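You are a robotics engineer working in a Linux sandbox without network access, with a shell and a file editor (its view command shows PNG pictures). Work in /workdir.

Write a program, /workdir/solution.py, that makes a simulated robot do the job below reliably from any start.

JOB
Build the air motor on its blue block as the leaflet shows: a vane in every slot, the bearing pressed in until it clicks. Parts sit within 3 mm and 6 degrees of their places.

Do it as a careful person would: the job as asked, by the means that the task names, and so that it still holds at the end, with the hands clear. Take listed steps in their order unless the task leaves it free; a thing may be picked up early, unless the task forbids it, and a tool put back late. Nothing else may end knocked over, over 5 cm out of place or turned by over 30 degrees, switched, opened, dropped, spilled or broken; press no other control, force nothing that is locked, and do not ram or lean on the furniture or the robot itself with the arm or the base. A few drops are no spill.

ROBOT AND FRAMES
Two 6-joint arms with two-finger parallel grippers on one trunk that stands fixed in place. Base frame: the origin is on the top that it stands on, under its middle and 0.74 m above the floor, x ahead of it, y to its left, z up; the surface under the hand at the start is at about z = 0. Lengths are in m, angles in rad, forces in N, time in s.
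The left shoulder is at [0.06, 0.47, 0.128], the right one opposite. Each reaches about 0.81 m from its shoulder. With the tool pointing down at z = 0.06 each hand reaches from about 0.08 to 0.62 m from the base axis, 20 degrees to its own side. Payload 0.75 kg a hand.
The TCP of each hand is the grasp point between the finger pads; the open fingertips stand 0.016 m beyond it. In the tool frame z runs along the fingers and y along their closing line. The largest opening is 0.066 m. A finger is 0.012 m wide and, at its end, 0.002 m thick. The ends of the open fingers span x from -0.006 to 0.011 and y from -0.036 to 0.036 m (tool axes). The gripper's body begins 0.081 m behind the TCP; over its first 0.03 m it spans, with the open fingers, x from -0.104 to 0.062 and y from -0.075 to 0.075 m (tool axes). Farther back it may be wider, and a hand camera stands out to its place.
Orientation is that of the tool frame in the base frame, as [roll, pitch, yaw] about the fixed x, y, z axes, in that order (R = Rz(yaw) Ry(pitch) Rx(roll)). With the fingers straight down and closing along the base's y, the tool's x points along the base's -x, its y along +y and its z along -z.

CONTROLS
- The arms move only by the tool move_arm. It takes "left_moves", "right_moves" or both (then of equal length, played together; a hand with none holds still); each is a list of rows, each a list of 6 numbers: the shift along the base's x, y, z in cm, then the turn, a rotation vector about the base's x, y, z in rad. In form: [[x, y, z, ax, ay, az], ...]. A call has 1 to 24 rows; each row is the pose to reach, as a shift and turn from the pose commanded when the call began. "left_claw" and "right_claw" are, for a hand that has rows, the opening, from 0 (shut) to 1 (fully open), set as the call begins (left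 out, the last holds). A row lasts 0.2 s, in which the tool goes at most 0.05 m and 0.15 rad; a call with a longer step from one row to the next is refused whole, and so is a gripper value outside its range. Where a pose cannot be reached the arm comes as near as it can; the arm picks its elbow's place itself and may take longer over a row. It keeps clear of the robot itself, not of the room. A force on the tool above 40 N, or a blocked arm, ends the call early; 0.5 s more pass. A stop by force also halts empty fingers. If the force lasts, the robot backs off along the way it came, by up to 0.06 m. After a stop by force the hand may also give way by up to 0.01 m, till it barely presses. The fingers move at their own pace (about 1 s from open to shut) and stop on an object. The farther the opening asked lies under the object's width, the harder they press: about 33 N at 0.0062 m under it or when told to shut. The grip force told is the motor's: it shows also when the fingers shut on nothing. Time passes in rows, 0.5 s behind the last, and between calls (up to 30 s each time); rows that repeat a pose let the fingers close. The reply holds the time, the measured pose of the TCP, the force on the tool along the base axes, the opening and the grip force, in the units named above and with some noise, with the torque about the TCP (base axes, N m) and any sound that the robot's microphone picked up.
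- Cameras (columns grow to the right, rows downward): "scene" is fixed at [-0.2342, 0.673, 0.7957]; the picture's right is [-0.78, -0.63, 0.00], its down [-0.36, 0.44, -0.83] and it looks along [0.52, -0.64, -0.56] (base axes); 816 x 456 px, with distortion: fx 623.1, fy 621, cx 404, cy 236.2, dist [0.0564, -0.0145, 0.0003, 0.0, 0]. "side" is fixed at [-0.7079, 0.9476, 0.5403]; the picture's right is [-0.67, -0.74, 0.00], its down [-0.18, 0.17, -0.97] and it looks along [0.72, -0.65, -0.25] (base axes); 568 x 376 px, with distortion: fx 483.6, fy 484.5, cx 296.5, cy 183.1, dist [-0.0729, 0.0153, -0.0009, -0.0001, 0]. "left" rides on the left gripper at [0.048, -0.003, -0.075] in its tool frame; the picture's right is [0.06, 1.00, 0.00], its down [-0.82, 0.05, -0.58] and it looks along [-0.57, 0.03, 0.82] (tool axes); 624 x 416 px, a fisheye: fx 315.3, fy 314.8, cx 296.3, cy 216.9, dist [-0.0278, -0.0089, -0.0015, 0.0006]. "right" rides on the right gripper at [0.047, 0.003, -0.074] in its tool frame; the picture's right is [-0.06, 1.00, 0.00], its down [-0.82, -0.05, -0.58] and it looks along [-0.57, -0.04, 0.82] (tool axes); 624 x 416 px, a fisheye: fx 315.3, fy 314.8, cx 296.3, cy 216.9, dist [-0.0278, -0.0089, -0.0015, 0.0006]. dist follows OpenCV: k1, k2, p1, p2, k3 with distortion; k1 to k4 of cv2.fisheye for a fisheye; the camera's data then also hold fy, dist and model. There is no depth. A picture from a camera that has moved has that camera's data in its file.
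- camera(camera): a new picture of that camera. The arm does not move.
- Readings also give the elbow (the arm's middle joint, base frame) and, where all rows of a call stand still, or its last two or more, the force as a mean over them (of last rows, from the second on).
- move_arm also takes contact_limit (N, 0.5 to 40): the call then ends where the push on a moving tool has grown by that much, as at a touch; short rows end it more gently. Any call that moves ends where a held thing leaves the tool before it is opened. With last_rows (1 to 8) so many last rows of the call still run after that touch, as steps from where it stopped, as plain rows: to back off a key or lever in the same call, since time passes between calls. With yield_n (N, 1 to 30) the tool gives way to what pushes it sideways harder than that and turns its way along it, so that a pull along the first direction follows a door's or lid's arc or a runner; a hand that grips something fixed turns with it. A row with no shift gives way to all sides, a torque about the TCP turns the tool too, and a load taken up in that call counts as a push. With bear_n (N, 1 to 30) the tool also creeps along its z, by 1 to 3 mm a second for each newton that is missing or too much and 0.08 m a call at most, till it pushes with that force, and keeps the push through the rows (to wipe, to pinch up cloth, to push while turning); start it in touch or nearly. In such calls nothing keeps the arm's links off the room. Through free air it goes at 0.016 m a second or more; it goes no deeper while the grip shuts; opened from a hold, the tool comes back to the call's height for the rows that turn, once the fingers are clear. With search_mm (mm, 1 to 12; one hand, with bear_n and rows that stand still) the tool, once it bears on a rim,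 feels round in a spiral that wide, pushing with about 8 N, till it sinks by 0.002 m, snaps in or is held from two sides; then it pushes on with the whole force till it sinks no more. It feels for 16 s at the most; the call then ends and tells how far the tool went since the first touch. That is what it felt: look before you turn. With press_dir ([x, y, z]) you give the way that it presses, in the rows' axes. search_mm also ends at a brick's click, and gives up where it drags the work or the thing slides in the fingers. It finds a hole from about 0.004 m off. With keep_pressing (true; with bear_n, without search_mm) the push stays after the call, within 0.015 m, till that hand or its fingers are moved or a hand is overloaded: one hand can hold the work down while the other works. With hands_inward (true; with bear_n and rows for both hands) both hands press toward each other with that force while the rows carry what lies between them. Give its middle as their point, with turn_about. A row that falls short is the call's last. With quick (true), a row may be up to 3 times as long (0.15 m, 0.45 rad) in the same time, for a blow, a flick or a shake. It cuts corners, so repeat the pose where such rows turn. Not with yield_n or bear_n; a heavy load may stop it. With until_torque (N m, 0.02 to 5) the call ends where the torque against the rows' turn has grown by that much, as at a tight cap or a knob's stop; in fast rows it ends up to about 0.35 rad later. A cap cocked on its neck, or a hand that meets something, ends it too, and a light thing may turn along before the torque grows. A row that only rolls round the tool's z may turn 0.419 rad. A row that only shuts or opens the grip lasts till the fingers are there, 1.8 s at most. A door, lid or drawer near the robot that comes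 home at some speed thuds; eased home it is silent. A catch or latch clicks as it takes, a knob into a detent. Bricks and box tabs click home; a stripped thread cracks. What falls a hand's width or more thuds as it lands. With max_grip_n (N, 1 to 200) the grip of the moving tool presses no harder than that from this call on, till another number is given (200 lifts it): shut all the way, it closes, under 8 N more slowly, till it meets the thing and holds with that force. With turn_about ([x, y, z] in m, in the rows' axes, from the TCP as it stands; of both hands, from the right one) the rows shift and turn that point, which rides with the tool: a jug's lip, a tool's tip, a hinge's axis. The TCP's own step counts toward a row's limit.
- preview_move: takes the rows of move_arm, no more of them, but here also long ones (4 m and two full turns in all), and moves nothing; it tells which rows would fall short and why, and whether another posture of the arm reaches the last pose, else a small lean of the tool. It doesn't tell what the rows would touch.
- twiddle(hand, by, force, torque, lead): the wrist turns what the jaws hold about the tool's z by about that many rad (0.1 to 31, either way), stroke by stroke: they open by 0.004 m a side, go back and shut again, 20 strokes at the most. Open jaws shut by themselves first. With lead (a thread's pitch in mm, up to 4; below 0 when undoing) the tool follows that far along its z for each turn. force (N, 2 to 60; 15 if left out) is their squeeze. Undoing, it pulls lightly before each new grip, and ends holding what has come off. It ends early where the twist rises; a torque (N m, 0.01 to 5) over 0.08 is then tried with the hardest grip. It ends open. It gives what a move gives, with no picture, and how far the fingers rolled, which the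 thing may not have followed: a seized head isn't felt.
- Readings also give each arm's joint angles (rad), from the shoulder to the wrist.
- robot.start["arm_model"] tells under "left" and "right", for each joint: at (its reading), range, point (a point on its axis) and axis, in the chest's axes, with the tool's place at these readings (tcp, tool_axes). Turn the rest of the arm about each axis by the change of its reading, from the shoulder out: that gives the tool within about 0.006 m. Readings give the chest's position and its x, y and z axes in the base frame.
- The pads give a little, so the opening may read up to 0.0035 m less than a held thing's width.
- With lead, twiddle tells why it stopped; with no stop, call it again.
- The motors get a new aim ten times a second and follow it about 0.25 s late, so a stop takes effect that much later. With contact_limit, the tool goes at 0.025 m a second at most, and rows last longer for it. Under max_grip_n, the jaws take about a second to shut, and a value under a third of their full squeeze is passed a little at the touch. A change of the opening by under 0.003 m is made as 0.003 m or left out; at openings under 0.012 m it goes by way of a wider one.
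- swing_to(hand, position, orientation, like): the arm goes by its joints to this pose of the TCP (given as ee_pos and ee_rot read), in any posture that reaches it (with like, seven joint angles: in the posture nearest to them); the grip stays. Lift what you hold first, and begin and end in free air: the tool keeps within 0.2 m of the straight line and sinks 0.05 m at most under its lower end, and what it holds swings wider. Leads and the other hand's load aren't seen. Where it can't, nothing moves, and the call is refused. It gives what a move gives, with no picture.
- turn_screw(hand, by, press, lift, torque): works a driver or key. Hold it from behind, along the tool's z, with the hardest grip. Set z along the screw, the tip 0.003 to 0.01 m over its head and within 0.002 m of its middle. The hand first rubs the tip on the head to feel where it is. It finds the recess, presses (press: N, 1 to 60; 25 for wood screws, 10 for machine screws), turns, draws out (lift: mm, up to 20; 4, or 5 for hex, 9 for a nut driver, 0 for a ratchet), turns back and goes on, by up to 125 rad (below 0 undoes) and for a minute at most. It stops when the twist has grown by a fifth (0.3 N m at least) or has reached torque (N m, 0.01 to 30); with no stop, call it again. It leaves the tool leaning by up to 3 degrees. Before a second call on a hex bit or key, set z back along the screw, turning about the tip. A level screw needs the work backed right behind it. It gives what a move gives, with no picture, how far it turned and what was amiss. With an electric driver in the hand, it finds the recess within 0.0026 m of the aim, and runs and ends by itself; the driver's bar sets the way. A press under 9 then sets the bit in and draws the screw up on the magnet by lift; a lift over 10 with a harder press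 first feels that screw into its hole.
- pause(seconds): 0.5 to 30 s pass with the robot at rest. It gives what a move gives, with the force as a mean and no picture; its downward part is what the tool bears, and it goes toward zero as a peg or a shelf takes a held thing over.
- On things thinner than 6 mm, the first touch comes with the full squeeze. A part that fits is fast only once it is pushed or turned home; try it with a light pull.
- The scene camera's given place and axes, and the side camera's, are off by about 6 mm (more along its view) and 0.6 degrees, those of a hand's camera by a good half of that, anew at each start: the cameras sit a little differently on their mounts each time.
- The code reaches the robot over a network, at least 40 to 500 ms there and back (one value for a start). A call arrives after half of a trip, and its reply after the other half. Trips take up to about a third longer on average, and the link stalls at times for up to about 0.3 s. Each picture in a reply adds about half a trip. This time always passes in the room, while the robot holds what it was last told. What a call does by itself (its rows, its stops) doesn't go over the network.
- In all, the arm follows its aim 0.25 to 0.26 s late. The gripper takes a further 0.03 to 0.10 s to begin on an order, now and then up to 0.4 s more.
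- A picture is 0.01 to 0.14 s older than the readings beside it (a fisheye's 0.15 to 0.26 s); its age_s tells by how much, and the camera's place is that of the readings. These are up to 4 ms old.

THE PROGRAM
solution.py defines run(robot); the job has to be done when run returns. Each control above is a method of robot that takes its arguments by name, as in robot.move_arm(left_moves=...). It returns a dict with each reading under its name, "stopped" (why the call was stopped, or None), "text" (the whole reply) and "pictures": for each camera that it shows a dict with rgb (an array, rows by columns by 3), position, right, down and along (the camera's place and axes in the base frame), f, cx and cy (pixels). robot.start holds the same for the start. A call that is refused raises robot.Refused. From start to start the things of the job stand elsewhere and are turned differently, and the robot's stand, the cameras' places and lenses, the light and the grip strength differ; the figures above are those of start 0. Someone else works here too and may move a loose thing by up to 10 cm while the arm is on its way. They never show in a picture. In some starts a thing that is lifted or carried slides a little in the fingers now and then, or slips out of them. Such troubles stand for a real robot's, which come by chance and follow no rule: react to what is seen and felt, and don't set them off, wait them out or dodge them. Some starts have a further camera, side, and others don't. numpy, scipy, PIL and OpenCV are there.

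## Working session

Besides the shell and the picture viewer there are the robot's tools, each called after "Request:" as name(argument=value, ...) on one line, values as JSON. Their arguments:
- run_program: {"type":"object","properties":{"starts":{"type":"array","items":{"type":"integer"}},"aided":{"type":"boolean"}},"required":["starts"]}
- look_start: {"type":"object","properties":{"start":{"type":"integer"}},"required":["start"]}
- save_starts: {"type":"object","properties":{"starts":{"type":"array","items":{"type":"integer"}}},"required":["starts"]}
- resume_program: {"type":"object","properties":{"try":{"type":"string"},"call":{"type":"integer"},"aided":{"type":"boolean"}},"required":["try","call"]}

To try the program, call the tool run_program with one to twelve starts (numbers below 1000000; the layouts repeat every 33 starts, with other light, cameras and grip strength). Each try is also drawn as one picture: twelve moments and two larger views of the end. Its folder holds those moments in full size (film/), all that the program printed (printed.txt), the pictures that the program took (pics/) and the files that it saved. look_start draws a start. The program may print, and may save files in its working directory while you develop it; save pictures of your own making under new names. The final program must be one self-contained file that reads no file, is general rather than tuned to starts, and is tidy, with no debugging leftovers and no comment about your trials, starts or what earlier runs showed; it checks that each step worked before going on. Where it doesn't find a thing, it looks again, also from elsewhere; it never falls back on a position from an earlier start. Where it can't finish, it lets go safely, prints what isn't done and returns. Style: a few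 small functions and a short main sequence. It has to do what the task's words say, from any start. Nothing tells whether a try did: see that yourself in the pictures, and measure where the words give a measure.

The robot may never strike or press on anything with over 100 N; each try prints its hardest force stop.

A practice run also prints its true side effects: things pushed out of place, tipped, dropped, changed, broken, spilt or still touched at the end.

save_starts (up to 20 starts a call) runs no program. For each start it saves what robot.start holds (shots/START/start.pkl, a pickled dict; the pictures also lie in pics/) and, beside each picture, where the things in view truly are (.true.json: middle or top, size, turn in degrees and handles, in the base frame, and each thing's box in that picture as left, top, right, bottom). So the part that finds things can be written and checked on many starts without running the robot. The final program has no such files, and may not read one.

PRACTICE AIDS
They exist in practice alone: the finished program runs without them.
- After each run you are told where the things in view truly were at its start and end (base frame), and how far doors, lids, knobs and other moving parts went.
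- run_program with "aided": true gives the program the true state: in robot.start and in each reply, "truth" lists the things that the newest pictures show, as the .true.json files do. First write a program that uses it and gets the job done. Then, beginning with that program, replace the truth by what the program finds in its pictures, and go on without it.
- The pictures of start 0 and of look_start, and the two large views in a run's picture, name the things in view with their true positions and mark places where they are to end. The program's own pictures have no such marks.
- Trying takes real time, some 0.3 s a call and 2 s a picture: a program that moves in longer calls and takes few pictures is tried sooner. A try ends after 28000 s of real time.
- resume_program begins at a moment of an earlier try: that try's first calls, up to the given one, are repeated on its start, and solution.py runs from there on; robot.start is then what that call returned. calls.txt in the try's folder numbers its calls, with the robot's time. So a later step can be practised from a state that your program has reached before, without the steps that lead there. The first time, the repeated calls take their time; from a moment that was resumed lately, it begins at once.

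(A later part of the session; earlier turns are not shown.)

```bash
cd /workdir && cp -r src src_ctx10 && wc -l src/* && cat src/a_geometry.py src/b_pictures.py src/c_outlines.py
```

```text
  115 src/a_geometry.py
  127 src/b_pictures.py
  266 src/c_outlines.py
  280 src/d_arm.py
  241 src/e_finding.py
  550 src/f_steps.py
 1579 total
"""Builds the air motor on its blue block: cylinder and pin, rotor, six vanes, front plate, bearing."""
import re
from contextlib import suppress
from functools import partial
from itertools import product
from operator import itemgetter

import cv2
import numpy as np
from scipy.linalg import block_diag
from scipy.spatial import KDTree
from scipy.spatial.transform import Rotation

MM = 1e-3
TURN = 2 * np.pi
first = itemgetter(0)


class Trouble(Exception):
    """A step could not be finished."""


class OutOfReach(Trouble):
    """No grip takes a part from where it stands to its place."""


class Slid(Trouble):
    """The held part has moved far in the fingers."""


# ---------------------------------------------------------------- poses

def pose(shift=(0, 0, 0), turn=(0, 0, 0)):
    """Homogeneous matrix from a shift and a rotation vector."""
    T = np.eye(4)
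    T[:3, :3] = cv2.Rodrigues(np.array(turn, float))[0]
    T[:3, 3] = shift
    return T


def flat(x, y, yaw, z=0.0):
    return pose((x, y, z), (0, 0, yaw))


def up(height):
    return pose((0, 0, height))


def spin(yaw):
    return pose(turn=(0, 0, yaw))


def inverse(T):
    U = np.eye(4)
    U[:3, :3] = T[:3, :3].T
    U[:3, 3] = -T[:3, 3] @ T[:3, :3]
    return U


def apply(T, points):
    return np.asarray(points, float) @ T[:3, :3].T + T[:3, 3]


def turn_of(T):
    return Rotation.from_matrix(T[:3, :3]).as_rotvec()


def yaw_of(T):
    return np.arctan2(T[1, 0] - T[0, 1], T[0, 0] + T[1, 1])


def tilt_of(T):
    return np.arccos(np.clip(T[2, 2], -1, 1))


def bearing_of(vector):
    return np.arctan2(vector[1], vector[0])


def wrap(angle, period=TURN):
    return (angle + period / 2) % period - period / 2


def pointing_down(yaw, lean=0.0):
    """Tool orientation whose camera looks towards yaw; the fingers lean that way by lean."""
    return spin(yaw) @ pose(turn=(0, np.pi - lean, 0))


# ---------------------------------------------------------------- arm geometry

UPPER_ARM, FOREARM, HAND = np.array([0.06, 0, 0.3]), 0.3, 0.2
LOWEST = np.array([-3.0, -1.75, 0.25, -2.9, 0.2, -2.95])
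HIGHEST = np.array([3.0, 1.19, 3.0, 2.9, 2.14, 2.95])


def tool_at(shoulder, q):
    """TCP pose for the six joint angles."""
    upper = pose(shoulder, (0, 0, q[0])) @ pose(turn=(0, q[1], 0))
    wrist = upper @ pose(UPPER_ARM, (0, q[2], 0)) @ pose((0, 0, FOREARM), (0, 0, q[3])) @ pose(turn=(0, q[4], 0))
    return wrist @ pose((0, 0, HAND), (0, 0, q[5]))


def joints_for(shoulder, T):
    """Joint angles (elbow up) for a TCP pose; NaN where it is out of reach."""
    w = T[:3, 3] - HAND * T[:3, 2] - shoulder
    d, upper = np.linalg.norm(w), np.linalg.norm(UPPER_ARM)
    if not 0.02 < d < upper + FOREARM:
        return np.full(6, np.nan)
    waist, slope = bearing_of(w), np.arctan2(np.hypot(w[0], w[1]), w[2])
    lift = slope - np.arccos((upper ** 2 + d * d - FOREARM ** 2) / (2 * upper * d)) - np.arctan2(*UPPER_ARM[::2])
    fore = slope + np.arccos((FOREARM ** 2 + d * d - upper ** 2) / (2 * FOREARM * d))
    M = (spin(waist) @ pose(turn=(0, fore, 0))).T @ T
    return np.array([waist, lift, fore - lift, bearing_of(M[:, 2]), tilt_of(M), np.arctan2(M[2, 1], -M[2, 0])])


# ---------------------------------------------------------------- pictures

class Picture:
    def __init__(self, data):
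        self.rgb = np.asarray(data['rgb']).astype(np.float32)
        self.eye = pose(data['position'])
        self.eye[:3, :3] = Rotation.from_matrix(np.array([data[k] for k in ('right', 'down', 'along')]).T).as_matrix()
        self.focal = np.array([data['f'], data.get('fy', data['f'])])
        self.middle = np.array([data['cx'], data['cy']])
        self.dist = np.append(data.get('dist', []), np.zeros(5))
        self.fisheye = data.get('model') == 'fisheye'
        self.mask = np.zeros(self.rgb.shape[:2], np.float32)
        self.mask[3:-3, 3:-3] = 1
        if self.fisheye:
            v, u = np.indices(self.mask.shape)
            self.mask[np.hypot(u - self.middle[0], v - self.middle[1]) > self.focal[0]] = 0

    def pixels(self, X):
        """Pixels of points given in the camera's frame."""
        k = self.dist
        if self.fisheye:
            r = np.hypot(X[..., 0], X[..., 1]) + 1e-12
            t = np.minimum(np.arctan2(r, X[..., 2]), 1.4)
            gain = t * np.polyval([k[3], k[2], k[1], k[0], 1], t * t) / r
            return X[..., :2] * gain[..., None] * self.focal + self.middle
        xy = np.clip(X[..., :2] / np.maximum(X[..., 2:], 1e-3), -1.2, 1.2)
        gain = np.polyval([k[4], k[1], k[0], 1], np.sum(xy * xy, -1))
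        return xy * gain[..., None] * self.focal + self.middle

    def sample(self, image, uv):
        uv = uv.astype(np.float32)
        return cv2.remap(image, uv[..., 0], uv[..., 1], cv2.INTER_LINEAR, borderMode=cv2.BORDER_CONSTANT)

    def cover(self, X):
        """Masks the picture from a finger's outline down to the lower edge."""
        uv = self.pixels(X)
        polygon = np.vstack([uv, [uv[-1, 0], 999], [uv[0, 0], 999]]).round().astype(np.int32)
        cv2.fillPoly(self.mask, [polygon], 0)
        cv2.polylines(self.mask, [polygon], False, 0, 5)

    def blank(self, points):
        """Masks the part of the picture that these points of the room span."""
        uv = self.pixels(apply(inverse(self.eye), points)).round().astype(np.int32)
        cv2.fillConvexPoly(self.mask, cv2.convexHull(uv), 0)

    def edges(self, outline, reach):
        """The strongest fitting edge within reach pixels across each point of an outline in the camera's frame."""
        uv = self.pixels(outline[:, :3])
        along = self.pixels(outline[:, :3] + 1e-4 * outline[:, 3:6]) - uv
        along /= np.linalg.norm(along, axis=-1, keepdims=True) + 1e-12
        normal = along[:, ::-1] * [-1, 1]
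        steps = np.arange(-reach - 2.5, reach + 2.51, 0.5)
        grid = uv[:, None] + steps[:, None] * normal[:, None]
        profile = sum(self.sample(self.rgb, grid + k * along[:, None]) for k in (-1, 0, 1)) / 3
        kernel = np.arange(-2, 2.1, 0.5)
        kernel = -kernel * np.exp(-kernel ** 2)
        fall = np.lib.stride_tricks.sliding_window_view(profile, 9, axis=1) @ (2 * kernel / np.abs(kernel).sum())
        free = self.sample(self.mask, grid[:, 4:-4]) > 0.99
        strength, steps = contrast(fall, outline[:, None, 6:]), steps[4:-4]
        a, b, c = strength[:, :-2], strength[:, 1:-1], strength[:, 2:]
        peaks = np.sqrt(np.maximum(b - 3, 0)) * (b >= a) * (b > c) * free[:, 1:-1]
        best = np.arange(len(uv)), np.argmax(peaks * np.exp(-0.5 * (steps[1:-1] / reach) ** 2), 1)
        a, b, c = a[best], b[best], c[best]
        offset = steps[best[1] + 1] + 0.25 * np.clip((a - c) / np.minimum(a - 2 * b + c, -1e-6), -1, 1)
        return uv + offset[:, None] * normal, normal, free[:, len(steps) // 2], peaks[best] > 0


def contrast(fall, colours):
    """How far a colour falls: along the given weights, or in any way where these are zero."""
    grey = fall.mean(-1)
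    anyway = np.sqrt(grey ** 2 + 2 * np.sum((fall - grey[..., None]) ** 2, -1))
    return np.where(np.any(colours != 0, -1), np.sum(fall * colours, -1), anyway)


def in_sight(points, eye, drums):
    """Which points an eye sees past upright drums (radius, low, high in mm)."""
    ray, clear = eye - points, np.ones(len(points), bool)
    for radius, low, high in (np.reshape(drums, (-1, 3)) + [-0.4, 0.4, -0.4]) * MM:
        enters, leaves = np.clip(np.sort((np.array([[low], [high]]) - points[:, 2]) / (ray[:, 2] + 1e-12), 0), 0, 1)
        nearest = np.clip(-np.sum(points[:, :2] * ray[:, :2], 1) / (np.sum(ray[:, :2] ** 2, 1) + 1e-12), enters, leaves)
        clear &= (enters == leaves) | (np.linalg.norm(points[:, :2] + nearest[:, None] * ray[:, :2], axis=1) > radius)
    return clear


def visible_outlines(things, frames):
    """Each thing's outline in its own frame, without what the others hide of it."""
    outlines = []
    for thing, frame in zip(things, frames):
        outline = thing.outline(inverse(frame)[:3, 3] / MM)
        for other, back in zip(things, map(inverse, frames)):
            if other is not thing:
                points = apply(back @ frame, outline[:, :3])
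                outline = outline[(points[:, 2] > other.deck * MM) & in_sight(points, back[:3, 3], other.drums)]
        outlines.append(outline)
    return outlines


def adjust(picture, things, frames, cov, reaches):
    """Fits x, with prior covariance cov, so that the things' outlines at frames(x) lie on the picture's edges.

    Each outline may also look a little thicker or thinner than it is.
    Returns x, its covariance, and for each thing how many outline points are in view and how many fit.
    """
    n, count = len(cov), len(things)
    root, z = np.linalg.cholesky(cov) @ np.eye(n, n + count), np.zeros(n + count)
    for reach in reaches:
        outlines = visible_outlines(things, frames(root @ z))
        owner = np.repeat(np.arange(count), [len(outline) for outline in outlines])
        found, normal, seen, ok = picture.edges(np.vstack(list(map(placed, frames(root @ z), outlines))), reach)

        def misses(y):
            points = np.vstack([apply(T, outline[:, :3]) for T, outline in zip(frames(root @ y), outlines)])
            return np.sum((picture.pixels(points) - found) * normal, 1) + 0.25 * y[n + owner]

        before = misses(z)
        J = np.stack([(misses(z + d) - before) / 1e-3 for d in 1e-3 * np.eye(len(z))], 1)
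        step = np.zeros(len(z))
        for scale in reach / np.array([2, 3, 4, 4]):
            weight = (seen & ok) / (1 + ((before + J @ step) / scale) ** 2) ** 2 / scale ** 2
            H = (J.T * weight) @ J + np.eye(len(z))
            step = -np.linalg.solve(H, (J.T * weight) @ before + z)
        z = z + step
    fits = seen & ok & (np.abs(misses(z)) < 1)
    counts = [(int(seen[owner == k].sum()), int(fits[owner == k].sum())) for k in range(count)]
    return root @ z, root @ np.linalg.inv(H) @ root.T, counts


# ---------------------------------------------------------------- outlines (sizes in mm)

ANY, BRIGHT = np.zeros(3), np.ones(3) / 3
BLUE, RED, BRASS, BROWN = np.array([[-1, 0, 1], [1, -0.5, -0.5], [0.6, 0, -1.2], [1, -1.4, 0]])
STEEL = np.array([0, 0, 1.0])
ROTOR_DRUMS = ((19.3, 12, 56), (6, 0, 82))
HOLDER_SLOTS = 36 * (np.arange(6) - 2.5)
LAID = pose((-0.0415, 0, 0.02), (0, np.pi / 2, 0))


def curve(points, tangents, colour):
    """Outline rows: point, tangent, and the colour that falls from the tangent's left to its right."""
    return np.hstack([points * MM, np.broadcast_to(tangents, points.shape), np.broadcast_to(colour, points.shape)])


def arc(middle, radius, colour, n, start=0.0, end=TURN):
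    a = start + (end - start) * (np.arange(n) + 0.5) / n
    out = np.stack([np.cos(a), np.sin(a), 0 * a], 1)
    return curve(np.array(middle) + radius * out, np.cross([0, 0, 1], out), colour)


def line(a, b, colour, n):
    a, b = np.array(a, float), np.array(b, float)
    return curve(a + (b - a) * (np.arange(n)[:, None] + 0.5) / n, (b - a) / np.linalg.norm(b - a), colour)


def oblong(x, y, z, colour, spacing):
    corners = np.array([(x, -y, z), (x, y, z), (-x, y, z), (-x, -y, z), (x, -y, z)])
    return np.vstack([line(a, b, colour, max(1, int(np.linalg.norm(b - a) / spacing)))
                      for a, b in zip(corners, corners[1:])])


def flanks(eye, radius, low, high, colour, n, foot=0):
    """The two lines where an eye sees the side of an upright round bar end, and foot points of its lower rim."""
    half = np.arccos(min(radius / (np.hypot(eye[0], eye[1]) + 1e-9), 1))
    ends = bearing_of(eye) + np.array([-half, half])
    (x0, x1), (y0, y1) = radius * np.cos(ends), radius * np.sin(ends)
    rows = np.vstack([line((x1, y1, low), (x1, y1, high), colour, n), line((x0, y0, high), (x0, y0, low), colour, n),
                      arc((0, 0, low), radius, colour, foot, *ends)])
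    return rows if half > 0.3 else rows[:0]


def box_rim(eye, half, colour, spacing):
    """The rim of a box that stands on the origin, as an eye sees it."""
    half, middle = np.array(half), np.array([0, 0, half[2]])
    faces = np.vstack([np.eye(3), -np.eye(3)])
    facing = faces @ (eye - middle) > np.tile(half, 2)
    rows = []
    for front in faces[facing]:
        for back in faces[~facing]:
            along, centre = np.cross(front, back) * half, middle + (front + back) * half
            if along.any():
                rows.append(line(centre - along, centre + along, colour, max(int(2 * np.abs(along).max() / spacing), 6)))
    return np.vstack(rows)


def placed(T, outline):
    return np.hstack([apply(T, outline[:, :3]), outline[:, 3:6] @ T[:3, :3].T, outline[:, 6:]])


def block_outline(eye):
    return np.vstack([oblong(60, 55, 34, BLUE, 5), arc((0, 0, 31.55), 28.66, [1, 0, 0], 50),
                      arc((0, 0, 31.55), 6.3, -BRIGHT, 16), arc((0, 24.7, 31.55), 2.17, -BRIGHT, 10)])


def pin_hole(z):
    """Both rims of the chamfer; either may show more clearly."""
    return np.vstack([arc((0, 24.7, z), radius, -BRIGHT, 9) for radius in (2.22, 2.85)])


def cylinder_outline(eye):
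    bottom = arc((0, -2.95, 0), 23.4, ANY, 30)
    through = np.linalg.norm(bottom[:, :2] / MM * (1 - 45 / eye[2]) + eye[:2] * 45 / eye[2] - [0, -2.95], axis=1) < 22
    return np.vstack([arc((0, 0, 45), 28.9, ANY, 50), arc((0, -2.95, 45), 23.7, ANY, 30), bottom[through],
                      pin_hole(45), flanks(eye, 29, 0, 45, ANY, 8, 16)])


def rotor_face(rim):
    sector = np.vstack([line((8.7, 2.2, 56), (18.4, 2.2, 56), BRIGHT, 4), line((18.4, -2.2, 56), (8.7, -2.2, 56), BRIGHT, 4),
                        arc((0, 0, 56), 19.35, rim, 5, 0.2, TURN / 6 - 0.2)])
    return np.vstack([placed(spin(k * TURN / 6), sector) for k in range(6)])


def rotor_outline(eye):
    outline = np.vstack([rotor_face(ANY), arc((0, 0, 83), 4.9, ANY, 14), flanks(eye, 6, 59, 80, ANY, 6),
                         flanks(eye, 19.6, 12.3, 55, ANY, 6, 20)])
    return outline[in_sight(outline[:, :3], eye * MM, ROTOR_DRUMS)]


def lying_rotor_outline(eye):
    eye = apply(inverse(LAID), eye * MM) / MM
    near = bearing_of(eye)
    outline = np.vstack([flanks(eye, 19.8, 14, 54, ANY, 7), flanks(eye, 6, 60, 81, ANY, 9),
                         *[arc((0, 0, z), radius, ANY, n, near - 1.3, near + 1.3)
                           for z, radius, n in ((12.3, 19.7, 15), (55.8, 19.7, 15), (82.7, 5.2, 6))]])
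    return placed(LAID, outline[in_sight(outline[:, :3], eye * MM, ROTOR_DRUMS)])


def lying_rotor_pattern():
    shaft, body = placed(flat(0.028, 0, 0), oblong(13.5, 5.5, 22, BLUE, 2.5)), placed(flat(-0.0075, 0, 0), oblong(22, 17, 30, BLUE, 4))
    return [shaft[shaft[:, 0] > 0.015], body[(body[:, 0] < 0.014) | (np.abs(body[:, 1]) > 0.007)]]


def plate_outline(eye):
    return np.vstack([arc((0, 0, 11.6), 28.9, ANY, 50), arc((0, 0, 11.6), 14.5, -BRIGHT, 30), arc((0, 0, 6.1), 6.47, ANY, 14),
                      pin_hole(12), flanks(eye, 29, 0.5, 11, ANY, 1, 18)])


def bearing_outline(eye):
    return np.vstack([arc((0, 0, 8), 11.5, RED, 36), arc((0, 0, 8), 8.23, -RED, 26), arc((0, 0, 8), 6.42, ANY, 16)])


def pin_outline(eye):
    near, far = bearing_of(eye), bearing_of(-eye)
    return np.vstack([arc((0, 0, 0.2), 1.6, ANY, 7, near - 1, near + 1), flanks(eye, 2, 1, 20, ANY, 7),
                      arc((0, 0, 68), 1.6, BRASS, 7, far - 1, far + 1), flanks(eye, 2, 21, 67, BRASS, 17)])


def vane_outline(eye):
    return box_rim(eye, (5.5, 1.5, 22), BROWN, 2.2)


def pin_stand_outline(eye):
    return np.vstack([oblong(65, 32, 19, -BLUE, 5), arc((-30, 0, 19), 6.4, -BRIGHT, 16)])


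def vane_holder_outline(eye):
    near = [(x, np.copysign(1, eye[0] - x)) for x in HOLDER_SLOTS]
    slots = [line((x + 2.45 * side, -6 * side, 18), (x + 2.45 * side, 6 * side, 18), -BRIGHT, 4) for x, side in near]
    return np.vstack([oblong(112, 23, 18, -BLUE, 5), *slots])


def finger_edges(opening, sign):
    """Corners along one finger's silhouette in the hand camera, in the tool frame."""
    corners = np.array([(-31.9, 8.5, -69.4), (-16.64, 4.21, -27.05), (-1.36, -0.08, 15.27), (8.56, 0.33, 16.43),
                        (14.77, 15.39, -15.99), (21, 30.5, -48.4)])
    return (corners + [0, opening / MM / 2, 0]) * [1, sign, 1]


def fingers_outline(opening):
    return np.vstack([line(*finger_edges(opening, sign)[k:k + 2], sign * BRIGHT, n)
                      for sign in (1, -1) for k, n in ((1, 16), (2, 6), (3, 16))])


def leaflet_outline(eye):
    return np.vstack([line((-210, -96 + 153 * k, 262 * k), (210, -96 + 153 * k, 262 * k), ANY, 22) for k in np.linspace(0, 1, 16)])


# ---------------------------------------------------------------- the things

TRUNK = np.vstack([arc((-0.33 * np.clip(z - 90, 0, 480), 0, z), 54 if z < 60 else 30 if z < 100 else 22, ANY, 24 if z < 100 else 12)
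                   for z in range(10, 700, 20)])[:, :3]
TIPS = pose((0.0036, 0, 0.012))
SIXTH = TURN / 6
SLOTS, ALL_ROUND = np.arange(6) * SIXTH, np.arange(24) * TURN / 24
LYING = np.array([1, 1, 0.1, 1, 1, 20]) * MM
SLIDING = np.array([1.2, 0.3, 2.5, 15, 70, 25]) * MM
STANDING = np.array([0.4, 0.4, 0.3, 30, 30, 0]) * MM


class Thing:
    """Something seen by its outline. Its pose counts from its parent: the table (None), a hand or another thing.

    drums are its solid round parts (radius, low, high), and deck hides what sticks in it below that height.
    pattern holds the level edges to search for, at the given turns and step. mark is a hole (middle, radius) that tells
    how it is turned, among the multiples of an angle. size is a part's width between the fingers,
    its height, the height at which it is held and the opening to take it with. fallen is how it looks lying on its side.
    """

    def __init__(self, name, outline, drums=(), deck=-np.inf, pattern=(), turns=(0,), step=0.002, mark=None, size=(0, 0, 0, 0)):
        self.name, self.outline, self.drums, self.deck = name, outline, drums, deck
        self.pattern, self.turns, self.step, self.mark, self.fallen = pattern, turns, step, mark, None
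        self.width, self.height, self.hold, self.opening = np.array(size) * MM
        self.sides = ALL_ROUND if drums else (0, np.pi)
        self.put(None, None, np.zeros(6))

    def put(self, parent, at, spread):
        self.parent, self.at, self.cov = parent, at, np.diag(np.square(spread) + 1e-12)
        self.seen, self.fitting, self.found = 0, 0, False
        return self

    def doubt(self, share):
        self.cov = self.cov + np.diag(np.square(share * (SLIDING if self.held else LYING)))

    def shifted(self, x):
        """Held things slide and turn about the fingertips, others about their own origin."""
        change = pose(x[:3], x[3:])
        return TIPS @ change @ inverse(TIPS) @ self.at if self.held else self.at @ change

    @property
    def held(self):
        return isinstance(self.parent, Arm)

    @property
    def lying(self):
        return self.fallen is not None and self.parent is self.fallen

    @property
    def base(self):
        """The thing that stands on the table and carries this one."""
        return self.parent.base if isinstance(self.parent, Thing) else self

    @property
    def known(self):
        return self.base.at is not None

    @property
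    def pose(self):
        return self.at if self.parent is None else self.parent.pose @ self.at

    @property
    def points(self):
        rims = [arc((0, 0, z), radius, ANY, 16) for radius, low, high in self.drums for z in (high, (low + high) / 2)]
        return apply(self.pose, np.vstack([self.outline(np.array([200, 100, 300])), *rims])[:, :3])

    @property
    def share(self):
        return self.fitting / (self.seen + 4)


class Bench:
    """The two arms and what is known of the things on the table."""

    def __init__(self, robot):
        self.robot, self.arms = robot, [Arm(robot, side, self) for side in ('right', 'left')]
        self.leaflet = Thing('leaflet', leaflet_outline, turns=np.arange(-2, -1.15, 0.02), step=0.005, pattern=[
            line((-210, -96, 2), (210, -96, 2), STEEL, 30), line((210, 57, 262), (-210, 57, 262), STEEL, 30)])
        self.block = Thing('block', block_outline, deck=33, turns=np.arange(0, np.pi, 0.06), step=0.003,
                           pattern=[oblong(60, 55, 34, BLUE, 8), arc((0, 0, 32), 29, -BLUE, 30)],
                           mark=((0, 24.7, 31.5), 2.2, np.pi / 2), size=(120, 34, 0, 0))
        self.holder = Thing('vane holder', vane_holder_outline, deck=19, turns=np.arange(0, np.pi, 0.04), step=0.003,
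                            pattern=[oblong(112, 23, 18, -BLUE, 7)], size=(46, 18, 11, 60))
        self.stand = Thing('pin stand', pin_stand_outline, deck=20, turns=np.arange(0, np.pi, 0.06), step=0.003,
                           pattern=[oblong(65, 32, 19, -BLUE, 7)], mark=((-30, 0, 19), 6.4, np.pi))
        self.cylinder = Thing('cylinder', cylinder_outline, [(29, 0, 45)], turns=np.arange(8) * TURN / 8, pattern=[
            arc((0, 0, 45), 29, -BRIGHT, 30), arc((0, 0, 0), 29, -BRIGHT, 30), arc((0, 0, 45), 29, BLUE, 24),
            arc((0, -3, 45), 23.5, -BLUE, 24)], mark=((0, 24.7, 45), 2.2, 0.01), size=(58, 45, 30, 66))
        self.plate = Thing('front plate', plate_outline, [(28.7, 0, 12)], step=0.0015, pattern=[
            arc((0, 0, 12), 29, BLUE, 40), arc((0, 0, 12), 29, BRIGHT, 30), arc((0, 0, 6), 6.5, -BRIGHT, 12)],
            mark=((0, 24.7, 12), 2.2, 0.01), size=(57.5, 12, 6.5, 66))
        self.rotor = Thing('rotor', rotor_outline, ROTOR_DRUMS, turns=np.arange(8) * TURN / 48, step=0.0015,
                           pattern=[rotor_face(STEEL), arc((0, 0, 56), 19.5, BLUE, 24)], size=(12, 83, 70, 34))
        self.rotor.fallen = Thing('lying rotor', lying_rotor_outline, pattern=lying_rotor_pattern(), turns=np.arange(0, TURN, 0.15))
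        self.bearing = Thing('bearing', bearing_outline, [(13.8, 0, 8)], step=0.0012, size=(28, 8, 6, 46),
                             pattern=[arc((0, 0, 8), 11.8, RED, 30), arc((0, 0, 8), 7.8, -RED, 20)])
        self.loose = [self.block, self.holder, self.stand, self.cylinder, self.plate, self.rotor, self.bearing]
        self.pin = Thing('pin', pin_outline, [(2, 0, 68)], size=(4, 68, 27, 24))
        self.pin.put(self.stand, pose((0.038, 0, 0.005)), STANDING * 1.5)
        self.vanes = [Thing('vane', vane_outline, size=(3, 44, 36, 20)).put(
            self.holder, flat(x * MM, 0, np.pi / 2, 0.006), STANDING + 2 * LYING * [0.2, 0.2, 0, 0, 0, 1]) for x in HOLDER_SLOTS]
        self.things, self.stack = [self.leaflet, *self.loose, self.pin, *self.vanes], [self.block]
        self.movable = [self.holder, self.cylinder, self.plate, self.bearing]

    @property
    def carried(self):
        return [thing for thing in self.things if thing.held]

    def nearest(self, point):
        """The arm that carries something, or else the one nearest to a point."""
        return min([part.parent for part in self.carried] or self.arms, key=lambda arm: np.linalg.norm(arm.shoulder - point))

    def obstacles(self, *but):
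        """Points on the robot's trunk and on all known things that are not in a hand."""
        return np.vstack([TRUNK, *[thing.points for thing in self.things if thing.known and not thing.held and thing not in but]])
```

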